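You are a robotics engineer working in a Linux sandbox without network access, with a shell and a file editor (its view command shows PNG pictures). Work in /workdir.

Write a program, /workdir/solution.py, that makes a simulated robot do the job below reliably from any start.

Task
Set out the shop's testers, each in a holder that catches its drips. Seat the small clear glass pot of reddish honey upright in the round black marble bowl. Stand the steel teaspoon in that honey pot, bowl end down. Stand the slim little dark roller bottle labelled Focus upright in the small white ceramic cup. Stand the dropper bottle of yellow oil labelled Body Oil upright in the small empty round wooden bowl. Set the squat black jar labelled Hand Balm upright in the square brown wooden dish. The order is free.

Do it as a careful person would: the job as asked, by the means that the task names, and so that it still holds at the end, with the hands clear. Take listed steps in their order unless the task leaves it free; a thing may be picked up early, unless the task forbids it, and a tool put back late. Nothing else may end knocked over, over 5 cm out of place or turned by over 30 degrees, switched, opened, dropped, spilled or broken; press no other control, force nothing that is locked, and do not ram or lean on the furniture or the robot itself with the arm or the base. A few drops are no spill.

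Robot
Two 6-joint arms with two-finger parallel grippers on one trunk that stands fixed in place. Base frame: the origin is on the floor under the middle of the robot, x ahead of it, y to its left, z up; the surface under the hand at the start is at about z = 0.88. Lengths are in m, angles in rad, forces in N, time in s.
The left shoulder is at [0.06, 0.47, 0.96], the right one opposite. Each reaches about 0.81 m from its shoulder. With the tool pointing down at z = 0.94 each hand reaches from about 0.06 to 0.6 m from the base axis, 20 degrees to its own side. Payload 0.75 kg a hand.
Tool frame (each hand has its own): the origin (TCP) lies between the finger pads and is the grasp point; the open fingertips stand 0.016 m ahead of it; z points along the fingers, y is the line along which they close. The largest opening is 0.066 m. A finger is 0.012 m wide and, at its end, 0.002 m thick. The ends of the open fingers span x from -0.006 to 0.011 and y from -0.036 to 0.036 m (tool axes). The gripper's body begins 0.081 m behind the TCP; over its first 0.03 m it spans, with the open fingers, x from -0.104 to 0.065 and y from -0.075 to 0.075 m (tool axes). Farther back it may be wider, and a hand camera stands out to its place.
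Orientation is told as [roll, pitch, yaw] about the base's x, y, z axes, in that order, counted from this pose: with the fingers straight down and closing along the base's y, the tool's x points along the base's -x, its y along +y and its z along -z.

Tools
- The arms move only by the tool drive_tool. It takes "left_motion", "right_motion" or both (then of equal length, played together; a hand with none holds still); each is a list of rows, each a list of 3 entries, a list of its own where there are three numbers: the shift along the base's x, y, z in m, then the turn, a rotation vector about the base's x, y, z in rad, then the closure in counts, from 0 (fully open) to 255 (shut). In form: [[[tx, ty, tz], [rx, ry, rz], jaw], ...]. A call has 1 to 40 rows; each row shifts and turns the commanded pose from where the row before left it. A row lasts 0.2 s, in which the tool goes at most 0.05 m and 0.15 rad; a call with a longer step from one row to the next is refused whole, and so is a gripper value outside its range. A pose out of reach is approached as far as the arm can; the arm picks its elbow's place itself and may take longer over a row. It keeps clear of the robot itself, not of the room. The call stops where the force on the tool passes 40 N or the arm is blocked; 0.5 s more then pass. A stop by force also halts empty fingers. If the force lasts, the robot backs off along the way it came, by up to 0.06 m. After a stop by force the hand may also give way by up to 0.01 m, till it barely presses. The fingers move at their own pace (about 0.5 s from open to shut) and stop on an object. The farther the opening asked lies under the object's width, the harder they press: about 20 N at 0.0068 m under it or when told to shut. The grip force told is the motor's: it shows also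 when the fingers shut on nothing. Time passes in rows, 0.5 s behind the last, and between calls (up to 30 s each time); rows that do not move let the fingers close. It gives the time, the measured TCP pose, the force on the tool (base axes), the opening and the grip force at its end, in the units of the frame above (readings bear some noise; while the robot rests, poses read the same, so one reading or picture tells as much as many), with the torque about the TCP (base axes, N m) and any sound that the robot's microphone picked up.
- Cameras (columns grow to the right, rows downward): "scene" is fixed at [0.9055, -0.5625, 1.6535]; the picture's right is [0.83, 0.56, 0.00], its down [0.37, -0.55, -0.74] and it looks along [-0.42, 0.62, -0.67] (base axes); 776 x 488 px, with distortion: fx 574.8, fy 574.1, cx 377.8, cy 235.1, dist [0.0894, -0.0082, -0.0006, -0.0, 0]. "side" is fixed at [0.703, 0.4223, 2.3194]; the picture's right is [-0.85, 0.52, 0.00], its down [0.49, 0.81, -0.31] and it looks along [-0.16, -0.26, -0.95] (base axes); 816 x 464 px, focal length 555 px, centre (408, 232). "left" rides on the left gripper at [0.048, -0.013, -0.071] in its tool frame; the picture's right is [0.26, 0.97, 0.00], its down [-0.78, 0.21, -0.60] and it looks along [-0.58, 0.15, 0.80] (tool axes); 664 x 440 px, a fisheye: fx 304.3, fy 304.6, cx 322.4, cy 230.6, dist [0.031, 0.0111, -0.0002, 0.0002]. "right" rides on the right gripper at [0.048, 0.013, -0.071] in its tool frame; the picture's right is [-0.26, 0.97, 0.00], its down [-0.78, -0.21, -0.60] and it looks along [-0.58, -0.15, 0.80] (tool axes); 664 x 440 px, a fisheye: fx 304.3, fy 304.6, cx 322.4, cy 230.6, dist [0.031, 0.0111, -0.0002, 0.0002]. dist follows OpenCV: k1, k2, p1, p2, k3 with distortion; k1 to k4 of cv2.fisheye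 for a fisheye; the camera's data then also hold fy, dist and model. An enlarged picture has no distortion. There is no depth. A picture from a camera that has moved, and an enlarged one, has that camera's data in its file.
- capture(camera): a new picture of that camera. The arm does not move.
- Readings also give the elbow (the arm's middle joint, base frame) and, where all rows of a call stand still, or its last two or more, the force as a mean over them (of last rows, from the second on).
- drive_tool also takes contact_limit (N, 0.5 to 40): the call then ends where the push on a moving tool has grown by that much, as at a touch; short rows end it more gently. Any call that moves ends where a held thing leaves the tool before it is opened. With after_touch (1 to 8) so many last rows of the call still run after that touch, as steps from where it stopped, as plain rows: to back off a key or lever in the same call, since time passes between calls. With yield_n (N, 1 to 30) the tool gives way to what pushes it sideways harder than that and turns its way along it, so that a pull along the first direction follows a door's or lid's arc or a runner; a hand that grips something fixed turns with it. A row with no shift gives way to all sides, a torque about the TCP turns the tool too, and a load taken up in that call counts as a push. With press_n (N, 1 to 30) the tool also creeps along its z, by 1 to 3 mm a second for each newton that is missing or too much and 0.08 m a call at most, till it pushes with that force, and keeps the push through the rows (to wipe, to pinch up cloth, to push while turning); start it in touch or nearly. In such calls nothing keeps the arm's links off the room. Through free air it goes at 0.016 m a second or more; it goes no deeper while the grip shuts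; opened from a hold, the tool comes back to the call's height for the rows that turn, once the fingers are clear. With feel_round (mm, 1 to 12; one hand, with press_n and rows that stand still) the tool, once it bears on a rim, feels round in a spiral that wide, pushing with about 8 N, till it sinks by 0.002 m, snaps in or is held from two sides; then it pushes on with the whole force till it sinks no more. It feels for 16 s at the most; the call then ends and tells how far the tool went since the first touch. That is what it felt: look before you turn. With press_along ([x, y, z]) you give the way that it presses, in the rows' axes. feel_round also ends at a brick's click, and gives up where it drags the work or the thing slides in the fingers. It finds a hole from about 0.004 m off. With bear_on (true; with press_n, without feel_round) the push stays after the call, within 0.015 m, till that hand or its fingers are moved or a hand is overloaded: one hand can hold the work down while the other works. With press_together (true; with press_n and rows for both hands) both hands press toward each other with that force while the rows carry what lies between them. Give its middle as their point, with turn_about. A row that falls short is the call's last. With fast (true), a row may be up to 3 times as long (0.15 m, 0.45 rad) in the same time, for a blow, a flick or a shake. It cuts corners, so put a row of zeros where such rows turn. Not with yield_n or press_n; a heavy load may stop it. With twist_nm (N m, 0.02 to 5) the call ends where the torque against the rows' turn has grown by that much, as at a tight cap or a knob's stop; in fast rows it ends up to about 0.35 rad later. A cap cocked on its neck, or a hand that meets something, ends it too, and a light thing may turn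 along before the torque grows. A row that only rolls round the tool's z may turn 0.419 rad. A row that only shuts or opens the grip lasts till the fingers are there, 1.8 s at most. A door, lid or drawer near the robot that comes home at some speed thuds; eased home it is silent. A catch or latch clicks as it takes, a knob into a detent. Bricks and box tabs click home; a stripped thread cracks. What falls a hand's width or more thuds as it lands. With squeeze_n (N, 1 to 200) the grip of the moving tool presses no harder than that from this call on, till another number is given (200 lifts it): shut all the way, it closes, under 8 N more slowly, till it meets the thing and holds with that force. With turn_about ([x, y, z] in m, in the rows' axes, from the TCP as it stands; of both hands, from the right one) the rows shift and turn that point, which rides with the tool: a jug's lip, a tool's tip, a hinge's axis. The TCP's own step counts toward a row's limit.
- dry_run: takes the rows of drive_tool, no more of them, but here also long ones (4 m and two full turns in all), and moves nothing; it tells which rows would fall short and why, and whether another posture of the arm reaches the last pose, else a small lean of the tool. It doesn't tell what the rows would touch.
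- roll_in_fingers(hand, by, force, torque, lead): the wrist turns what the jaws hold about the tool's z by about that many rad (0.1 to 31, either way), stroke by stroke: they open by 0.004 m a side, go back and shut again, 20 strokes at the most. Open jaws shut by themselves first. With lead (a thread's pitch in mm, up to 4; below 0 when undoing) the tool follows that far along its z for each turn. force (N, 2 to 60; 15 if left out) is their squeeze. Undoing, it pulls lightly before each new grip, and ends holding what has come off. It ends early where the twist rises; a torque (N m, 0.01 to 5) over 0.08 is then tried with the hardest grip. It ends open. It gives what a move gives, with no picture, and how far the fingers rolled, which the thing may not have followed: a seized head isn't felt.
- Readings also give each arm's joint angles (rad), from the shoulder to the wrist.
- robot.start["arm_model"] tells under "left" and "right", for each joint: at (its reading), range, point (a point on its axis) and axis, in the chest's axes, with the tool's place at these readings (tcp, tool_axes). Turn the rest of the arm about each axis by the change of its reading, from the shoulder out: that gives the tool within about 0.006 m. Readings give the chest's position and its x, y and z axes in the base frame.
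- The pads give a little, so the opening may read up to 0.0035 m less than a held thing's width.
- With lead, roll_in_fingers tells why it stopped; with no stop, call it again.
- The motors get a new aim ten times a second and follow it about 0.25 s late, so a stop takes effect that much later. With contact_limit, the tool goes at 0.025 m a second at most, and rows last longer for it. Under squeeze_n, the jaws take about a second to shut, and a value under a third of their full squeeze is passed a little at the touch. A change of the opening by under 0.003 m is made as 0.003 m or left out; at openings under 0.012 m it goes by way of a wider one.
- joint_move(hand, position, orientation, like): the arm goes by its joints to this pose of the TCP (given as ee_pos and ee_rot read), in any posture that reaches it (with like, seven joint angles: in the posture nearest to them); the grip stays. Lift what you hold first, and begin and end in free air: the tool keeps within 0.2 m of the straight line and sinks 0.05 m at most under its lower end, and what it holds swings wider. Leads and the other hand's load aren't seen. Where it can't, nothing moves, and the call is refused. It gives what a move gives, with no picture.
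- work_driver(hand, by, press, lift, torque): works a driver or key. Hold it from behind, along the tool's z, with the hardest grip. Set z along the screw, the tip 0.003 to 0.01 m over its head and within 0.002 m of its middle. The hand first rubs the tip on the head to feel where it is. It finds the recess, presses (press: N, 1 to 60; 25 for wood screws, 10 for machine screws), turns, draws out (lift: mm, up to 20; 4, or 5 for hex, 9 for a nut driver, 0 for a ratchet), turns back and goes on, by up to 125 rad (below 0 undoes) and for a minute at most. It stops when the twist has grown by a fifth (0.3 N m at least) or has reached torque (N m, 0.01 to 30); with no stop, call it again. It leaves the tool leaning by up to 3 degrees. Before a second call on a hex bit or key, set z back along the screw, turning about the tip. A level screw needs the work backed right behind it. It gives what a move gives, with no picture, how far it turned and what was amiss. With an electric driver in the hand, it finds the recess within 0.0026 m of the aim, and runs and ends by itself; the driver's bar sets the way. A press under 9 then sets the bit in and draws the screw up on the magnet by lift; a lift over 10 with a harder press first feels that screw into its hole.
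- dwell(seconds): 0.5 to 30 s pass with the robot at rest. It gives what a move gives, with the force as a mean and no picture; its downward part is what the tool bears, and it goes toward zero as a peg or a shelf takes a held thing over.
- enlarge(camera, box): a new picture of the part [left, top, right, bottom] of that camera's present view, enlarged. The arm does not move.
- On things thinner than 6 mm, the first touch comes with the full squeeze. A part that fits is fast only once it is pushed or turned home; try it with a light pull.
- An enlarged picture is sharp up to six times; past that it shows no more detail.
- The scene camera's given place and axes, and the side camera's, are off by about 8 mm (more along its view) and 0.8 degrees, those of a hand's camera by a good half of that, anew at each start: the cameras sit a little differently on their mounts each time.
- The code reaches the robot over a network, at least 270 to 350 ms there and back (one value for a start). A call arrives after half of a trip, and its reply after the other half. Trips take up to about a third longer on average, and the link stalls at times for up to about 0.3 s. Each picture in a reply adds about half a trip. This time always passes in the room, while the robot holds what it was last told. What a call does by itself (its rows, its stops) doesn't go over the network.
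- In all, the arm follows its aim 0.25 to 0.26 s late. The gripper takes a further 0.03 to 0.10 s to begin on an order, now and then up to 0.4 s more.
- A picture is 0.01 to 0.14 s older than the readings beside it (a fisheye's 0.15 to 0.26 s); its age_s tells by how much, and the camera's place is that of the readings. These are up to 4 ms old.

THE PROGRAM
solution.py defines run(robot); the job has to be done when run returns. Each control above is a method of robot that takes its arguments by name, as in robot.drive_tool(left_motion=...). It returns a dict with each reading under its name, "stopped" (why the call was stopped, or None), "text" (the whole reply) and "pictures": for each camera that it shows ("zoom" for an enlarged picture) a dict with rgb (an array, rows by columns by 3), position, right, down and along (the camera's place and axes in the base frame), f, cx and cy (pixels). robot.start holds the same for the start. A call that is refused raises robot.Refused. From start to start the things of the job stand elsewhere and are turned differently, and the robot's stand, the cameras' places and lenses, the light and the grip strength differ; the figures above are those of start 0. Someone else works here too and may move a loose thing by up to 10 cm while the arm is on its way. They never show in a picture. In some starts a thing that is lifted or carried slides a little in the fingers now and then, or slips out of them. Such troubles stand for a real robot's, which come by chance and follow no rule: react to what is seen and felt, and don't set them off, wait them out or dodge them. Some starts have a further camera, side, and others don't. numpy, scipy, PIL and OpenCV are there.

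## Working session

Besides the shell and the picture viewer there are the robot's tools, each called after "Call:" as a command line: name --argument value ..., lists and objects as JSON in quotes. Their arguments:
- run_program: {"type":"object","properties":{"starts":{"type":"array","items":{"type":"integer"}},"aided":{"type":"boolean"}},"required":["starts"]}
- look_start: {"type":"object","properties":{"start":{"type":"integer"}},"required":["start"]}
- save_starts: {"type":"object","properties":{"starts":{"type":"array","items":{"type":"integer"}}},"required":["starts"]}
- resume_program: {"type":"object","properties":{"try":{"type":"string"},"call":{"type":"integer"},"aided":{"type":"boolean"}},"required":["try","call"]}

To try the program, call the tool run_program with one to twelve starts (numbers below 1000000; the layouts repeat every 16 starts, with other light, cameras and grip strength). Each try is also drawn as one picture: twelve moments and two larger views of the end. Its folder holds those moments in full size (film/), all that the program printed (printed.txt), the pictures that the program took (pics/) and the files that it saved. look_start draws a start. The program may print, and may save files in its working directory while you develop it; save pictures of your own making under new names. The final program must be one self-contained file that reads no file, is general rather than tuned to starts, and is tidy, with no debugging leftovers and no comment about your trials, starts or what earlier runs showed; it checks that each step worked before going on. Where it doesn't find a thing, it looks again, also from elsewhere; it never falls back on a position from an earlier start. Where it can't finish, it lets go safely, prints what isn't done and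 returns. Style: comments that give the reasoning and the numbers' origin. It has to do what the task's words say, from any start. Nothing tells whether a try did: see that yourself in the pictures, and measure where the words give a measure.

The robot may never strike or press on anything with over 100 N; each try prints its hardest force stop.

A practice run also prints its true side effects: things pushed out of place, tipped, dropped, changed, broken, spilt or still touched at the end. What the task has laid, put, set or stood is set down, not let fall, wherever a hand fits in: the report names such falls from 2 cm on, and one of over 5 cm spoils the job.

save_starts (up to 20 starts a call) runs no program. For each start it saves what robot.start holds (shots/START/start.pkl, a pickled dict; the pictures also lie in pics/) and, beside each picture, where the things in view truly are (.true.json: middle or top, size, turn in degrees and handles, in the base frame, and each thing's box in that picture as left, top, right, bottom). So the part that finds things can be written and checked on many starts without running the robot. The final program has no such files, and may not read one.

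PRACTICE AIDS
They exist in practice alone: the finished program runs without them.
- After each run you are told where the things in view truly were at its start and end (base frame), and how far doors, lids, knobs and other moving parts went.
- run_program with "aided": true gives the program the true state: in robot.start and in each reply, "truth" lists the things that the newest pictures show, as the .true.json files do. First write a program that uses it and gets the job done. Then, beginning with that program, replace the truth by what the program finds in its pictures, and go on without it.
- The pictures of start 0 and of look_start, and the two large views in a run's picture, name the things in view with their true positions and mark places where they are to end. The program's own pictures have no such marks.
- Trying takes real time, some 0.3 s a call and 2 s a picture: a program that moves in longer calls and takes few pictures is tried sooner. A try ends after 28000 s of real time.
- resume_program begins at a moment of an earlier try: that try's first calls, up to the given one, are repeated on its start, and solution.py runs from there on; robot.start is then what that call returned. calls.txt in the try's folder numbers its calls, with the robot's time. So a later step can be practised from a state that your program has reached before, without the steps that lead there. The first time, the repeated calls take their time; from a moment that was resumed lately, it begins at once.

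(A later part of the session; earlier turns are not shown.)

```bash
cd /workdir && cat src/h_rig.py src/f_find.py
```

```text
# ---------------------------------------------------------------------------------------------
# Moving and looking
# ---------------------------------------------------------------------------------------------

# Aims of the left arm for looking over the table: x, y, z, yaw from its bearing, tilt.  They are
# over 0.17 m up, which clears the tallest tester, and move every joint.  The right arm's are
# mirrored.
SURVEY_AIMS = np.array([(0.33, 0.33, 1.10, -0.5, 0), (0.36, 0.10, 1.11, 0.9, 0),
                        (0.42, 0.06, 1.06, 0, 0.6), (0.45, 0.20, 1.06, 1.9, 0),
                        (0.36, 0.20, 1.05, -0.7, 0.4)])
PARKING_AIM = np.array([0.12, 0.20, 1.10, 0, 0])      # off the table, out of the other arm's way


def own_aim(arm, listed):
    aim = listed * [1, SIDES[arm.side], 1, SIDES[arm.side], 1]
    aim[3] += arm.bearing(aim)
    return aim


class Rig:
    """The robot's arms and cameras."""

    def __init__(self, robot):
        self.robot = robot
        self.arms = [Arm(side, robot.start) for side in SIDES]
        self.fixed = {name: View(picture, given_pose(picture))
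                      for name, picture in robot.start["pictures"].items() if name not in SIDES}
        self.map = None

    def send(self, arm, rows):
        for index in range(0, len(rows), 40):
            try:
                reply = self.robot.drive_tool(**{arm.side + "_motion": rows[index:index + 40]})
            except self.robot.Refused as refusal:
                raise Trouble(f"a move was refused: {refusal}") from refusal
            for each in self.arms:
                each.take_readings(reply)
            if reply["stopped"]:
                raise Trouble(f"the {arm.side} hand was stopped: {reply['stopped']}")

    def set_jaws(self, arm, opening, step=FULL_OPENING):
        """Changes the opening by `step` a row, and waits till the fingers are there."""
        count = int(abs(opening - arm.opening) / step) + 1
        jaws = [int(np.clip(round(255 * (1 - width / FULL_OPENING)), 0, 255))
                for width in np.linspace(arm.opening, opening, count + 1)[1:]]
        arm.jaw = jaws[-1]
        self.send(arm, [[[0, 0, 0], [0, 0, 0], jaw] for jaw in jaws + [arm.jaw] * 2])

    def drive(self, arm, way, step):
        """Moves the hand through some aims, in rows of at most `step`.

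        The rows are counted from where the hand is, so each call makes up for what the last fell
        short.  Before a joint turns back, its command first crosses the play.
        """
        start = joints = arm.joints(arm.read)
        strain = arm.strain
        commands = [arm.command(joints, strain)]
        for aim in way:
            wanted = arm.joints_to_read(aim)
            needed = np.where(np.abs(wanted - joints) > 0.1 * DEG, np.sign(wanted - joints), strain)
            if np.abs((needed - strain) * PLAY).max() > 0.3 * DEG:
                commands.append(arm.command(joints, needed))
            joints, strain = wanted, needed
            commands.append(arm.command(joints, strain))
        rows = []
        for last, command in zip(commands, commands[1:]):
            shift = command[:3, 3] - last[:3, 3]
            spin = Rotation.from_matrix(command[:3, :3] @ last[:3, :3].T).as_rotvec()
            count = int(max(np.linalg.norm(shift), np.linalg.norm(spin) / 4) / step) + 1
            rows += [[(shift / count).tolist(), (spin / count).tolist(), arm.jaw]] * count
        self.send(arm, rows + [[[0, 0, 0], [0, 0, 0], arm.jaw]])
        reached = arm.joints(arm.read)
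        stuck = np.abs(reached - start) < 0.1 * DEG
        arm.strain = np.clip(strain + stuck * (joints - reached) / PLAY, -1, 1)
        note("drive", arm.side, way[-1], arm.aim)

    def follow(self, arm, way, step):
        """Follows a route in parts, so that errors do not add up; its first aim is the rise."""
        for part in np.split(way, range(1, len(way), 7)):
            self.drive(arm, part, step)

    def glide(self, arm, goal, stride=15 * MM, tolerance=1.2 * MM):
        """Goes straight to an aim, slowly and in short calls."""
        count = int(np.linalg.norm(goal[:3] - arm.aim[:3]) / stride) + 1
        for aim in np.linspace(arm.aim, goal, count + 1)[1:]:
            self.drive(arm, [aim], 8 * MM)
        for _ in range(3):
            # The height matters least, and a small change of it is the hardest to make.
            if np.linalg.norm((goal - arm.aim)[:3] * [1, 1, 0.4]) < tolerance:
                break
            self.drive(arm, [goal], 8 * MM)

    def touch_down(self, arm, aim):
        """Lowers the hand by 2 mm a step till what it holds bears on something, near this aim.

        The force readings drown in friction, but the soft arm shows a touch by staying behind its
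        command.  Friction alone can hold it for some 6 mm, so an early stop has to last longer.
        """
        behind = 0
        while (behind < (4 if arm.aim[2] < aim[2] + 2 * MM else 10) * MM
               and arm.aim[2] > aim[2] - 8 * MM):
            wanted = arm.aim[2] - 2 * MM
            self.drive(arm, [at_height(aim, wanted)], 8 * MM)
            behind = max(behind + arm.aim[2] - wanted, 0)
            note("sink", arm.aim[2] - aim[2], behind)

    def fly(self, arm, listed):
        """Goes straight from one aim high over the table to another."""
        self.drive(arm, np.linspace(arm.aim, own_aim(arm, listed), 8)[1:], 30 * MM)

    def capture(self, arm):
        return self.robot.capture(camera=arm.side)["pictures"][arm.side]

    def overflight(self, rise):
        """Each hand's pictures from the survey aims; the arms begin and end parked."""
        pictures = []
        for arm in self.arms:
            for listed in SURVEY_AIMS:
                self.fly(arm, raised(listed, rise))
                pictures.append((arm, self.capture(arm)))
            self.fly(arm, PARKING_AIM)
        return pictures

    def zoom(self, name, points):
        """A fixed camera's enlarged view of some points, in a list; none if it cannot see them."""
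        whole = self.fixed[name]
        pixels = np.clip(whole.project(points), 0, whole.size)
        box = np.r_[pixels.min(0), pixels.max(0)].astype(int)
        if (box[2:] - box[:2]).min() < 24:
            return []
        picture = self.robot.enlarge(camera=name, box=box.tolist())["pictures"]["zoom"]
        return [View(picture, whole.camera, [piece for arm in self.arms for piece in arm.pieces()])]

    def zooms(self, points):
        return [view for name in self.fixed for view in self.zoom(name, points)]

    def tiles(self, name):
        """The work area in three enlarged views."""
        edges = np.linspace(*WORK_AREA[2:], 4)
        return [view for ys in zip(edges, edges[1:])
                for view in self.zoom(name, grid(WORK_AREA[:2], ys, [TABLE_Z]))]

    def placed(self, arm, picture):
        """A hand camera's view, placed by the arm's model and then by the table's grain."""
        tool = arm.trim @ arm.modelled(given_pose(picture) @ inverse(arm.given_mount))
        view = View(picture, tool @ arm.mount,
                    [apply(tool, finger) for finger in hand_parts(arm.opening)[:2]])
        ok = self.map.locate([view], 0.25 * DEG, 1.5 * MM)
        note("trim", ok and len(ok[0]), apply(view.camera @ inverse(arm.mount), PINCH) - apply(tool, PINCH))
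        return view

    def hand_view(self, arm):
        """A fresh view from the hand, which also tells where the hand truly is."""
        picture = self.capture(arm)
        arm.read = given_pose(picture) @ inverse(arm.given_mount)
        view = self.placed(arm, picture)
        arm.trim = view.camera @ inverse(arm.modelled(arm.read) @ arm.mount)
        return view

    def calibrate(self):
        """Calibrates arms and cameras on the table's grain; returns the hands' views of it."""
        for arm in self.arms:
            self.fly(arm, PARKING_AIM)
        tiles = self.tiles("scene")
        self.map = TableMap(tiles)
        pictures, shots = [], []
        for rise in (0, 25 * MM, 50 * MM):
            for arm, picture in self.overflight(rise):
                pictures.append((arm, picture))
                view = View(picture, given_pose(picture))
                if matches := self.map.locate([view], 3 * DEG, 10 * MM):
                    shots.append((arm, view, *matches))
            if all(sum(shot[0] is arm for shot in shots) >= 3 for arm in self.arms):
                break
        else:
            raise Trouble("the hand cameras cannot make out the table")
        note("shots", len(shots))
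        scene = fit_calibration(self.arms, self.fixed["scene"].camera, shots)
        for view in [self.fixed["scene"], *tiles]:
            view.camera = scene
        self.map = TableMap(tiles)
        if "side" in self.fixed:
            above = self.tiles("side")
            if above and self.map.locate(above, 0.8 * DEG, 8 * MM):
                self.fixed["side"].camera = above[0].camera
                self.map = TableMap(tiles + above)
            else:
                del self.fixed["side"]
        note("calibration", [(a.offsets, a.mount, a.trim) for a in self.arms], {n: v.camera for n, v in self.fixed.items()}, self.map.pattern.astype(np.float16), self.map.mask.astype(bool))
        return [self.placed(arm, picture) for arm, picture in pictures]


# ---------------------------------------------------------------------------------------------
# Finding and measuring things
# ---------------------------------------------------------------------------------------------

CELL = 2 * MM
CELLS = grid(np.arange(*WORK_AREA[:2], CELL), np.arange(*WORK_AREA[2:], CELL), [TABLE_Z]).reshape(
    round((WORK_AREA[1] - WORK_AREA[0]) / CELL), -1, 3)
X, Y, Z = np.eye(3)


def blob_filters(points, sight):
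    """Averaging filters for a part, as it is seen against a level plane, and for its fringe."""
    flat = points[:, :2] - (points[:, 2:] - points[:, 2].mean()) * sight[:2] / sight[2]
    half = int(np.abs(flat).max() / CELL) + 6
    inner = np.zeros((2 * half + 1,) * 2, np.float32)
    corners = np.round(flat[:, ::-1] / CELL + half).astype(np.int32)
    cv2.fillConvexPoly(inner, cv2.convexHull(corners), 1)
    fringe = cv2.dilate(inner, cv2.getStructuringElement(cv2.MORPH_ELLIPSE, (9, 9))) - inner
    return inner / inner.sum(), fringe / fringe.sum()


class Finder:
    """Matches one shape with some views, in which other things may stand before it."""

    def __init__(self, shape, views, others):
        self.shape = shape
        self.views = views
        self.others = others

    def seen(self, view, points):
        eye = view.camera[:3, 3]
        free = view.sample(view.framed, points) > 0.9
        for body in view.robot + self.others:
            if free.any():
                free[free] = ~body.hides(eye, points[free])
        return free

    def share_seen(self, frame):
        """The share of the thing's outline that the best of the views can see."""
        return max(self.seen(view, apply(frame, outline(self.shape, frame, view)[0])).mean()
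                   for view in self.views)

    def edge_scores(self, frames, level):
        """How well the outline lies on edges at each of some near poses; a match gives about 1."""
        middle = frames[len(frames) // 2]
        total, count = np.zeros(len(frames)), 10
        for view in self.views:
            if not view.sample(view.framed, apply(middle, self.shape.points)).any():
                continue
            points, tangents = outline(self.shape, middle, view)
            seen = self.seen(view, apply(middle, points))
            if seen.mean() < 0.15:
                continue
            points, tangents = points[seen], tangents[seen]
            along = unit(view.project(apply(middle, points + MM * tangents))
                         - view.project(apply(middle, points)))
            normal = np.c_[along[:, 1]**2 - along[:, 0]**2, -2 * along[:, 0] * along[:, 1]]
            local = (inverse(view.camera) @ frames)[:, :3].transpose(0, 2, 1)
            pixels = view.pixels(points @ local[:, :3] + local[:, 3:])
            total += np.einsum("fpk,pk->f", lookup(view.edges[level], pixels), normal)
            count += len(points)
        return total / count

    def fit(self, frame, slides, turns=(), reach=8 * MM, pivot=None):
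        """The best matching pose within reach, sliding along and turning about the given axes."""
        pivot = self.shape.middle if pivot is None else pivot
        lever = np.linalg.norm(self.shape.points - pivot, axis=1).max()
        for level, step, count in ((0, 2 * MM, round(reach / (2 * MM))), (1, 0.8 * MM, 3),
                                   (1, 0.3 * MM, 3)):
            amounts = grid(*[np.arange(-count, count + 1) * step] * (len(slides) + len(turns)))
            rotations = turn(amounts[:, len(slides):] @ np.reshape(turns, (-1, 3)) / lever)
            frames = np.tile(frame, (len(amounts), 1, 1))
            frames[:, :3, :3] = rotations @ frame[:3, :3]
            frames[:, :3, 3] = (apply(frame, pivot) - frames[:, :3, :3] @ pivot
                                + amounts[:, :len(slides)] @ np.reshape(slides, (-1, 3)))
            # The slight pull toward the middle keeps what the views do not show as it was.
            scores = self.edge_scores(frames, level) - 3 * np.linalg.norm(amounts, axis=1)
            frame = frames[scores.argmax()]
        return frame

    def fit_resting(self, frame, reach=8 * MM):
        round_one = self.shape.symmetry == 0 and frame[2, 2] > 0.9
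        return self.fit(frame, [X, Y], [] if round_one else [Z], reach)

    def fit_held(self, frame, tool):
        """The pose of a thing that may have slid down or turned between the pads."""
        pivot, pads, closing = apply(inverse(frame) @ tool, PINCH), tool[:3, [0, 2]].T, tool[:3, 1]
        slid = self.fit(self.fit(frame, [Z], [], 40 * MM), pads)
        swung = self.fit(frame, [Z], [closing], 30 * MM, pivot)
        frames = [frame, slid] + [self.fit(start, pads, [closing], 10 * MM, pivot)
                                  for start in (frame, slid, swung)]
        scores = np.array([self.edge_scores(each[None], 1)[0] for each in frames])
        note("held scores", scores)
        # Each freedom gains up to 0.05 by fitting to noise alone.
        return frames[np.argmax(scores - [0, 0.05, 0.13, 0.13, 0.13])]

    def colour_share(self, samples):
        """The share of the seen points that have the colour named with them."""
        hits, count = 0, 1e-3
        for view, colour, points in samples:
            seen = self.seen(view, points) if len(points) else []
            if np.any(seen):
                hits += view.sample(view.colours[colour], points[seen]).sum()
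                count += np.sum(seen)
        return hits / count

    def quality(self, frame):
        """Edge score times the share of the thing that shows in its own colours."""
        edges = self.edge_scores(frame[None], 1)[0]
        if self.shape is SHAPES["pot"] and frame[2, 3] > TABLE_Z + 3 * MM:
            return edges                      # over the black bowl the honey loses its colour
        samples = []
        for view in self.views:
            for index, (colour, part) in enumerate(self.shape.parts):
                if colour:
                    edge = resampled(silhouette(part, frame, view)[0], 5 * MM)[0]
                    points = np.vstack([edge + k * (edge.mean(0) - edge) for k in (0.25, 0.6)])
                    points = points[uncovered(self.shape, frame, view, index, points)]
                    samples.append((view, colour, apply(frame, points)))
        return edges * self.colour_share(samples)

    def bare_around(self, frame):
        """The share of bare table round a thing; its likenesses stand on trays and in bowls."""
        samples = []
        for view in self.views:
            edge = apply(frame, resampled(silhouette(self.shape.points, frame, view)[0], 5 * MM)[0])
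            outward = unit(np.cross(np.roll(edge, -1, 0) - edge, edge - view.camera[:3, 3]))
            samples.append((view, "table", edge + 8 * MM * outward))
        return self.colour_share(samples)

    def candidates(self, views, rest, allowed):
        """Poses, resting as given, at which the thing's colours stand out from the table's."""
        if not allowed.any():
            return []
        parts = [(colour, apply(rest, points)) for colour, points in self.shape.parts if colour]
        span = np.linalg.norm(apply(rest, self.shape.points)[:, :2], axis=1).max()
        period = self.shape.symmetry if rest[2, 2] > 0.9 else 2 * np.pi
        yaws = np.arange(0, period or 1e-3, 7 * MM / span)
        rows, columns = (slice(index.min(), index.max() + 1) for index in np.nonzero(
            cv2.dilate(np.uint8(allowed), np.ones((2 * int(span / CELL) + 9,) * 2))))
        cells, allowed = CELLS[rows, columns], allowed[rows, columns]
        total, weight = np.zeros((len(yaws), *allowed.shape), np.float32), len(parts) / 2
        for view in views:
            mask = view.without(other.points for other in self.others)
            for colour, points in parts:
                pixels = view.project(cells + points[:, 2].mean() * Z)
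                clear = lookup(mask, pixels)
                if not clear[allowed].any():
                    continue
                own = lookup(view.colours[colour], pixels)
                table = lookup(view.colours["table"], pixels) * (1 - own)
                layers = (own - 0.5) * clear, (table - 0.5) * clear      # the unseen counts 0
                sight = np.mean(unit(cells[allowed & (clear > 0)] - view.camera[:3, 3]), 0)
                weight = weight + blur(clear, span / CELL / 2)
                for response, yaw in zip(total, yaws):
                    for layer, kernel in zip(layers, blob_filters(points @ turn_z(yaw).T, sight)):
                        response += cv2.filter2D(layer, -1, kernel, borderType=cv2.BORDER_CONSTANT)
        best = np.float32(total.max(0) / weight * allowed)
        peaks = np.argwhere((best == cv2.dilate(best, np.ones((13, 13)))) & (best > 0.05))
        return [pose(turn_z(yaws[total[:, i, j].argmax()]), cells[i, j]) @ rest
                for i, j in sorted(peaks, key=lambda cell: -best[tuple(cell)])[:12]]

    def search(self, views, rests, allowed):
        """Merit and pose of the best match on the allowed cells; `views` serve the rough search."""
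        found = [(0, None)]
        for rest in rests:
            for rough in self.candidates(views, rest, allowed):
                frame = self.fit_resting(rough, 12 * MM)
                found.append((self.quality(frame) * (0.4 + 0.6 * self.bare_around(frame)), frame))
        note("search", self.shape.title, [(round(float(m), 2), f[:2, 3].round(3)) for m, f in found[1:]])
        return max(found, key=first)

    def search_leaning(self, holder, errand):
        """Quality and pose of the best match with the foot on a holder's floor, over its rim."""
        radius, height = holder.shape.mouth
        half, upright = errand.width / 2, turn(np.cross(errand.up, Z) * np.pi / 2)
        rough = []
        for lean in np.arange(30, 61, 5) * DEG:
            foot_z = holder.shape.floor + half * np.sin(lean)
            foot = [radius - half / np.cos(lean) - (height - foot_z) * np.tan(lean), 0, foot_z]
            leaning = pose(turn_y(lean) @ upright, foot) @ pose(place=-errand.foot)
            for azimuth in np.arange(0, 360, 8) * DEG if foot[0] > -1.5 * radius else []:
                frame = holder.frame @ pose(turn_z(azimuth)) @ leaning
                rough.append((self.edge_scores(frame[None], 0)[0], frame))
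        found = []
        for _, frame in sorted(rough, key=first)[-6:]:
            axis = frame[:3, :3] @ errand.up
            hinge = unit(np.cross(Z, axis))
            frame = self.fit(frame, [axis, np.cross(hinge, axis)], [Z, hinge], 6 * MM, errand.foot)
            found.append((self.quality(frame), frame))
        return max(found, key=first)
```

```bash
cd /workdir && cat src/a_head.py src/b_arm.py src/e_shapes.py src/dev.py
```

```text
"""Sets out the shop's testers, each in its holder.

The readings of this robot are several degrees off, so the program first calibrates itself on the
grain of the table, which the fixed cameras and the hand cameras all see.  Things are found by
colour and then measured by fitting their known outlines.  Each is moved with a grasp that is
planned for reach and clearance, and is checked in fresh pictures before and after every step.

Lengths are in m and angles in rad unless a table says mm.  A pose is a 4 x 4 matrix.  An "aim" is
(x, y, z, yaw, tilt) of the point between the fingertips, with the closing line kept level: the
fingers lean from straight down by `tilt` toward the direction `yaw`.
"""
from functools import cached_property

import cv2
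import numpy as np
from scipy.ndimage import maximum_filter1d
from scipy.optimize import least_squares
from scipy.spatial import ConvexHull
from scipy.spatial.transform import Rotation

MM = 0.001
DEG = np.pi / 180
TABLE_Z = 0.88                            # from the robot's description; calibration refines it
WORK_AREA = (0.22, 0.70, -0.56, 0.46)     # x and y limits of what the hands can reach on the table
SIDES = {"left": 1, "right": -1}          # sign of y on each arm's own side


class Trouble(Exception):
    """A step did not work; the caller looks again and retries, or gives the step up."""


# ---------------------------------------------------------------------------------------------
# Geometry
# ---------------------------------------------------------------------------------------------

def pose(rotation=None, place=(0, 0, 0)):
    out = np.eye(4)
    if rotation is not None:
        out[:3, :3] = rotation
    out[:3, 3] = place
    return out


def turn(vector):
    return Rotation.from_rotvec(vector).as_matrix()


def turn_y(angle):
    c, s = np.cos(angle), np.sin(angle)
    return np.array([[c, 0, s], [0, 1, 0], [-s, 0, c]])


def turn_z(angle):
    c, s = np.cos(angle), np.sin(angle)
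    return np.array([[c, -s, 0], [s, c, 0], [0, 0, 1]])


def nudged(frame, change):
    """The pose turned about its own origin by change[:3] and shifted by change[3:]."""
    return pose(turn(change[:3]) @ frame[:3, :3], frame[:3, 3] + change[3:])


def apply(frame, points):
    return np.asarray(points) @ frame[:3, :3].T + frame[:3, 3]


def inverse(frame):
    return pose(frame[:3, :3].T, -frame[:3, :3].T @ frame[:3, 3])


def unit(vectors):
    return vectors / (np.linalg.norm(vectors, axis=-1, keepdims=True) + 1e-12)


def wrap(angle):
    return (angle + np.pi) % (2 * np.pi) - np.pi


def ramp(values, zero, one):
    return np.clip((values - zero) / (one - zero), 0, 1)


def grid(*axes):
    return np.stack(np.meshgrid(*axes, indexing="ij"), -1).reshape(-1, len(axes))


def first(entry):
    return entry[0]


def blur(image, sigma):
    return cv2.GaussianBlur(image, (0, 0), sigma)


def lookup(image, pixels):
    """Bilinear samples of an image at an (n, m, 2) array of pixel places; 0 outside it."""
    pixels = pixels.astype(np.float32)
    return cv2.remap(image, pixels[..., 0], pixels[..., 1], cv2.INTER_LINEAR)


class Solid:
    """A convex body that can hide things; a vessel hides nothing that is seen through its mouth."""

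    def __init__(self, points, vessel=False):
        self.points = points
        self.faces = np.unique(ConvexHull(points, qhull_options="QJ").equations.round(4), axis=0)
        self.mouth = (self.faces[:, 2] > 0.99) & vessel

    def hides(self, eye, points):
        near = self.faces[:, :3] @ eye + self.faces[:, 3]
        far = points @ self.faces[:, :3].T + self.faces[:, 3]
        crossing = near / (near - far + 1e-12)
        enters = np.where(near > 0, np.where(far > 0, 2, crossing), 0)
        leaves = np.where((near <= 0) & (far > 0), crossing, 1).min(1)
        return (enters.max(1) < leaves) & ~(self.mouth[enters.argmax(1)] & (leaves == 1))


# ---------------------------------------------------------------------------------------------
# Arms
# ---------------------------------------------------------------------------------------------

FULL_OPENING = 0.066
# The 10 mm wide fingertips lie 3.5 mm off the tool's axis (measured in the hand cameras).  The
# fingers converge toward their ends, so they pinch just behind these.
PINCH = np.array([3.5, 0, 12]) * MM
# The joints are soft and have friction (waist to wrist, measured with the wrist 0.4 m out).  Each
# rests SAG beyond its command, and moves only once the command leads it by PLAY more.  At the
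# shoulder, a change of direction would otherwise cost the hand 15 mm of its way.
SAG = np.array([0, 1.28, 0.2, 0, 0, 0]) * DEG
PLAY = np.array([0.1, 0.88, 0.38, 0.1, 0.2, 0.1]) * DEG


def tool_pose(aim):
    rotation = turn_z(aim[3]) @ turn_y(np.pi - aim[4])
    return pose(rotation, aim[:3] - rotation @ PINCH)


def at_height(aim, z):
    return np.r_[aim[:2], z, aim[3:]]


def raised(aim, rise):
    return at_height(aim, aim[2] + rise)


def block(xs, ys, zs):
    return grid(xs, ys, zs) * MM


def hand_parts(opening):
    """The gripper as convex pieces in the tool frame: two fingers, rail, motor and camera."""
    # Sections of a finger (mm): its x limits, its y limits from the jaw's face, and its z.
    finger = np.vstack([block((-2, 9), (0, 3), [16]), block((-14, 16), (3, 16), [-20]),
                        block((-22, 24), (5, 27), [-45]), block((-24, 26), (5, 40), [-62])])
    finger += [0, opening / 2, 0]
    return [finger, finger * [1, -1, 1], block((-28, 35), (-75, 75), (-111, -66)),
            block((-40, 65), (-35, 35), (-190, -68)), block((-106, -40), (-25, 25), (-140, -78))]


class Arm:
    """Kinematics and calibration of one arm: waist, shoulder, elbow and a three-joint wrist."""

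    def __init__(self, side, start):
        self.side = side
        model = start["arm_model"][side]
        points = np.array(model["point"])
        shoulder, elbow, wrist = points[1], points[3], points[5]
        self.shoulder = shoulder + start["chest position"]
        self.upper = np.linalg.norm(elbow - shoulder)
        self.fore = np.linalg.norm(wrist - elbow)
        self.hand = np.linalg.norm(model["tcp"] - wrist)
        self.crank = np.arccos((elbow - shoulder)[2] / self.upper) - model["at"][1]
        self.limits = np.array(model["range"])[[0, 1, 3, 4, 5, 6]]
        self.take_readings(start)
        self.jaw = 0
        self.strain = np.zeros(6)             # where the command stands in each play, -1 to 1
        self.given_mount = inverse(self.read) @ given_pose(start["pictures"][side])
        self.mount = self.given_mount         # true place of the camera in the tool frame
        self.offsets = np.zeros(6)            # true joint angles less those that are read
        self.trim = np.eye(4)                 # what the latest picture adds to that model

    def take_readings(self, reply):
        rotation = Rotation.from_euler("xyz", reply[self.side + "_ee_rot"]).as_matrix()
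        self.read = pose(rotation @ turn_y(np.pi), reply[self.side + "_ee_pos"])
        self.opening = reply[self.side + "_opening"]

    def chain(self, joints):
        """Elbow, wrist and tool pose at these joint angles."""
        waist, shoulder, elbow, twist, bend, roll = joints
        plane = turn_z(waist)
        forearm = plane @ turn_y(shoulder + elbow)
        at_elbow = self.shoulder + self.upper * (plane @ turn_y(shoulder + self.crank))[:, 2]
        at_wrist = at_elbow + self.fore * forearm[:, 2]
        rotation = forearm @ turn_z(twist) @ turn_y(bend) @ turn_z(roll)
        return at_elbow, at_wrist, pose(rotation, at_wrist + self.hand * rotation[:, 2])

    def joints(self, tool):
        """Joint angles, elbow up, for a tool pose; one too far gives a nearly straight arm."""
        x, y, z = tool[:3, 3] - self.hand * tool[:3, 2] - self.shoulder
        waist, span = np.arctan2(y, x), np.linalg.norm([x, y, z])
        cosine = (span**2 - self.upper**2 - self.fore**2) / (2 * self.upper * self.fore)
        fold = np.arccos(np.clip(cosine, -1, np.cos(8 * DEG)))
        lean = np.arctan2(np.hypot(x, y), z) - np.arctan2(self.fore * np.sin(fold),
                                                          self.upper + self.fore * np.cos(fold))
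        wrist = (turn_z(waist) @ turn_y(lean + fold)).T @ tool[:3, :3]
        return np.array([waist, lean - self.crank, fold + self.crank,
                         np.arctan2(wrist[1, 2], wrist[0, 2]),
                         np.arccos(np.clip(wrist[2, 2], -1, 1)),
                         np.arctan2(wrist[2, 1], -wrist[2, 0])])

    def command(self, joints, strain):
        """The commanded pose that holds the joints at these readings."""
        reach = np.linalg.norm((self.chain(joints)[1] - self.shoulder)[:2])
        return self.chain(joints + (strain * PLAY - SAG) * [1, reach / 0.4, 1, 1, 1, 1])[2]

    def modelled(self, read):
        return self.chain(self.joints(read) + self.offsets)[2]

    @property
    def tool(self):
        """Where the tool truly is."""
        return self.trim @ self.modelled(self.read)

    def bearing(self, place):
        return np.arctan2(place[1] - self.shoulder[1], place[0] - self.shoulder[0])

    def aim_of(self, tool):
        place = apply(tool, PINCH)
        yaw = np.arctan2(-tool[0, 1], tool[1, 1])
        yaw = self.bearing(place) + wrap(yaw - self.bearing(place))
        return np.r_[place, yaw, np.arctan2(-tool[2, 0], -tool[2, 2])]

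    @property
    def aim(self):
        return self.aim_of(self.tool)

    def joints_to_read(self, aim):
        """What the joints read when the hand is truly at this aim."""
        return self.joints(inverse(self.trim) @ tool_pose(aim)) - self.offsets

    def slack(self, aim):
        """How far the nearest joint stays from its stop or from a singular posture."""
        joints = self.joints_to_read(aim)
        straight_elbow, straight_wrist = joints[2] - self.crank, joints[4]
        return min(*(joints - self.limits[:, 0]), *(self.limits[:, 1] - joints),
                   (straight_elbow - 20 * DEG) / 2, straight_wrist - 10 * DEG,
                   110 * DEG - abs(joints[3]))

    def pieces(self):
        """The whole arm as convex pieces in the base frame; its links are about 0.09 m thick."""
        elbow, wrist, _ = self.chain(self.joints(self.read))
        tool, cube = self.tool, block(*[(-45, 45)] * 3)
        links = [(self.shoulder, elbow), (elbow, wrist), (wrist, apply(tool, [0, 0, -0.17]))]
        return ([apply(tool, part) for part in hand_parts(self.opening)]
                + [np.vstack([a + cube, b + cube]) for a, b in links])


# ---------------------------------------------------------------------------------------------
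# The things' shapes (mm, from the foot's middle; measured in enlarged pictures)
# ---------------------------------------------------------------------------------------------

def rings(*profile):
    """Points on level circles, each given as (radius, height)."""
    angles = np.arange(32) * np.pi / 16
    return np.vstack([np.c_[radius * np.cos(angles), radius * np.sin(angles), np.full(32, height)]
                      for radius, height in profile]) * MM


def squares(*profile):
    """Corners of level squares, each given as (half side, height)."""
    return np.vstack([np.array([[1, 1, 0], [-1, 1, 0], [-1, -1, 0], [1, -1, 0]]) * half
                      + [0, 0, height] for half, height in profile]) * MM


def strip(*profile):
    """Both edges of a flat piece that runs along x, given as (x, half width, height)."""
    return np.array([[x, side * half, height] for x, half, height in profile
                     for side in (1, -1)]) * MM


class Shape:
    """Convex parts with their colours, from the lowest up, and rims that show from above."""

    def __init__(self, title, parts, rims=(), symmetry=0, floor=0, mouth=(0, 0)):
        self.title = title
        self.parts = parts
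        self.rims = list(rims)
        self.symmetry = symmetry              # the turn after which it looks the same; 0 if round
        self.floor = floor * MM               # height of a vessel's inner floor
        self.mouth = np.array(mouth) * MM     # inner radius and height of its rim
        self.points = np.vstack([points for _, points in parts])
        self.radius = np.linalg.norm(self.points[:, :2], axis=1).max()
        self.height = self.points[:, 2].max()
        self.middle = np.array([0, 0, self.height / 2])
        self.lying = pose(turn_y(np.pi / 2), [-self.height / 2, 0, self.radius])
        self.solid = Solid(self.points, vessel=floor > 0)


SHAPES = {
    "marble": Shape("black marble bowl",
                    [("black", rings((65, 0), (73, 9), (76, 30), (73, 45)))],
                    [rings((66.5, 45)), rings((73, 45))], floor=19),
    "cup": Shape("white cup", [("white", rings((35, 8.5), (35.5, 40.5)))],
                 [rings((31.5, 40))], floor=5, mouth=(31.5, 40)),
    "wooden": Shape("wooden bowl", [(None, rings((30, 2), (41.5, 14), (50, 39))),
                                    ("brown", rings((45.5, 40.5)))], floor=7, mouth=(45.5, 40.5)),
    "dish": Shape("wooden dish", [("brown", squares((29, 4), (43, 19.5)))], [squares((43, 19.5))],
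                  symmetry=np.pi / 2, floor=6),
    "pot": Shape("honey pot", [(None, rings((24, 3), (28, 18), (31, 30), (28, 59))),
                               ("honey", rings((24, 5), (28.5, 22), (26.5, 35.5)))],
                 [rings((26.5, 35.5)), rings((27, 66))], floor=5, mouth=(27, 66)),
    "jar": Shape("Hand Balm jar", [("black", rings((23.5, 3), (24, 31), (23, 40)))],
                 [rings((23, 40))]),
    "dropper": Shape("Body Oil bottle", [(None, rings((20.5, 4), (20, 57), (12, 70))),
                                         ("black", rings((12, 76.5), (11.5, 89))),
                                         ("black", rings((5.5, 89), (5.5, 114), (3, 118)))]),
    "roller": Shape("Focus roller", [("grey", rings((10.3, 2), (10, 43))),
                                     ("black", rings((9.3, 43), (9.2, 72)))], [rings((9, 72))]),
    "spoon": Shape("teaspoon", [("grey", strip((-69, 3, 3.5), (-65, 4.7, 2), (-48, 4.7, 1.2))),
                                ("grey", strip((-48, 4.7, 1.2), (-18, 3.5, 6.8), (16, 2.3, 13))),
                                ("grey", strip((16, 2.3, 13), (26, 3.5, 11))),
                                ("grey", strip((26, 3.5, 11), (33, 11, 10), (44, 15, 9),
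                                               (56, 13.5, 8.5), (66, 9, 9.5), (71, 3, 9.7),
                                               (60, 6, 2), (47, 6.5, 1), (34, 5, 4)))],
                   symmetry=2 * np.pi),
}


class Thing:
    def __init__(self, name):
        self.name = name
        self.shape = SHAPES[name]
        self.frame = None                     # its last known pose
        self.lost = True                      # it is not seen there
        self.seated = False                   # it is in its holder
        self.handled = False                  # a hand has touched it

    @property
    def points(self):
        return apply(self.frame, self.shape.points)

    @property
    def top(self):
        return self.points[:, 2].max()

    @property
    def floor_middle(self):
        return apply(self.frame, [0, 0, self.shape.floor])

    def hides(self, eye, points):
        to_own = inverse(self.frame)
        return self.shape.solid.hides(apply(to_own, eye), apply(to_own, points))


def inside(polygon, pixels):
    """How many pixels each place lies inside a convex polygon that runs clockwise on screen."""
    along = unit(np.roll(polygon, -1, 0) - polygon)
    offset = pixels[:, None] - polygon
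    return (along[:, 0] * offset[..., 1] - along[:, 1] * offset[..., 0]).min(1)


def silhouette(points, frame, view):
    """The points of a convex part that form its outline, and their pixel places."""
    pixels = view.project(apply(frame, points))
    corners = cv2.convexHull(pixels.astype(np.float32), returnPoints=False)[:, 0]
    return points[corners], pixels[corners]


def resampled(loop, step):
    """Evenly spaced points and tangents along a closed line."""
    legs = np.roll(loop, -1, 0) - loop
    ends = np.cumsum(np.linalg.norm(legs, axis=1))
    places = np.arange(step / 2, ends[-1], step)
    leg = np.searchsorted(ends, places)
    tangents = unit(legs[leg])
    return loop[leg] + legs[leg] - tangents * (ends[leg] - places)[:, None], tangents


def uncovered(shape, frame, view, index, points):
    """Which points of one part are not covered by the parts above it."""
    pixels = view.project(apply(frame, points))
    free = np.ones(len(points), bool)
    for _, upper in shape.parts[index + 1:]:
        free &= inside(silhouette(upper, frame, view)[1], pixels) < 0
    return free


def outline(shape, frame, view):
    """Points and tangents, in the thing's own axes, of the lines that it shows in a view."""
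    step = np.clip(shape.radius / 6, 2.5 * MM, 6 * MM)
    lines = [resampled(rim, step) for rim in shape.rims]
    for index, (_, part) in enumerate(shape.parts):
        points, tangents = resampled(silhouette(part, frame, view)[0], step)
        free = uncovered(shape, frame, view, index, points)
        # Where two parts of one colour meet there is no line.
        for colour, lower in shape.parts[:index]:
            if colour == shape.parts[index][0]:
                polygon = silhouette(lower, frame, view)[1]
                free &= inside(polygon, view.project(apply(frame, points))) < 0
        lines.append((points[free], tangents[free]))
    return [np.vstack(column) for column in zip(*lines)]




# ======== practice-only recorder ========
import pickle as _pk, traceback as _tb, time as _tm
_NOTES=[]; _CALLS=[]
def note(*a): _NOTES.append((len(_CALLS),)+a)
_run=run
class _Rec:
    def __init__(s,r): s._r=r; s.start=r.start; s.Refused=r.Refused
    def __getattr__(s,n):
        f=getattr(s._r,n)
        def g(**k):
            try: o=f(**k)
            except s._r.Refused as e:
                _CALLS.append((n,k,{'refused':str(e)})); raise
            _CALLS.append((n,k,o)); return o
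        return g
def run(robot):
    try: _run(_Rec(robot))
    except Exception:
        _tb.print_exc(); print(_tb.format_exc()[-600:])
    finally: _pk.dump((robot.start,_CALLS,_NOTES),open('log.pkl','wb'))
```

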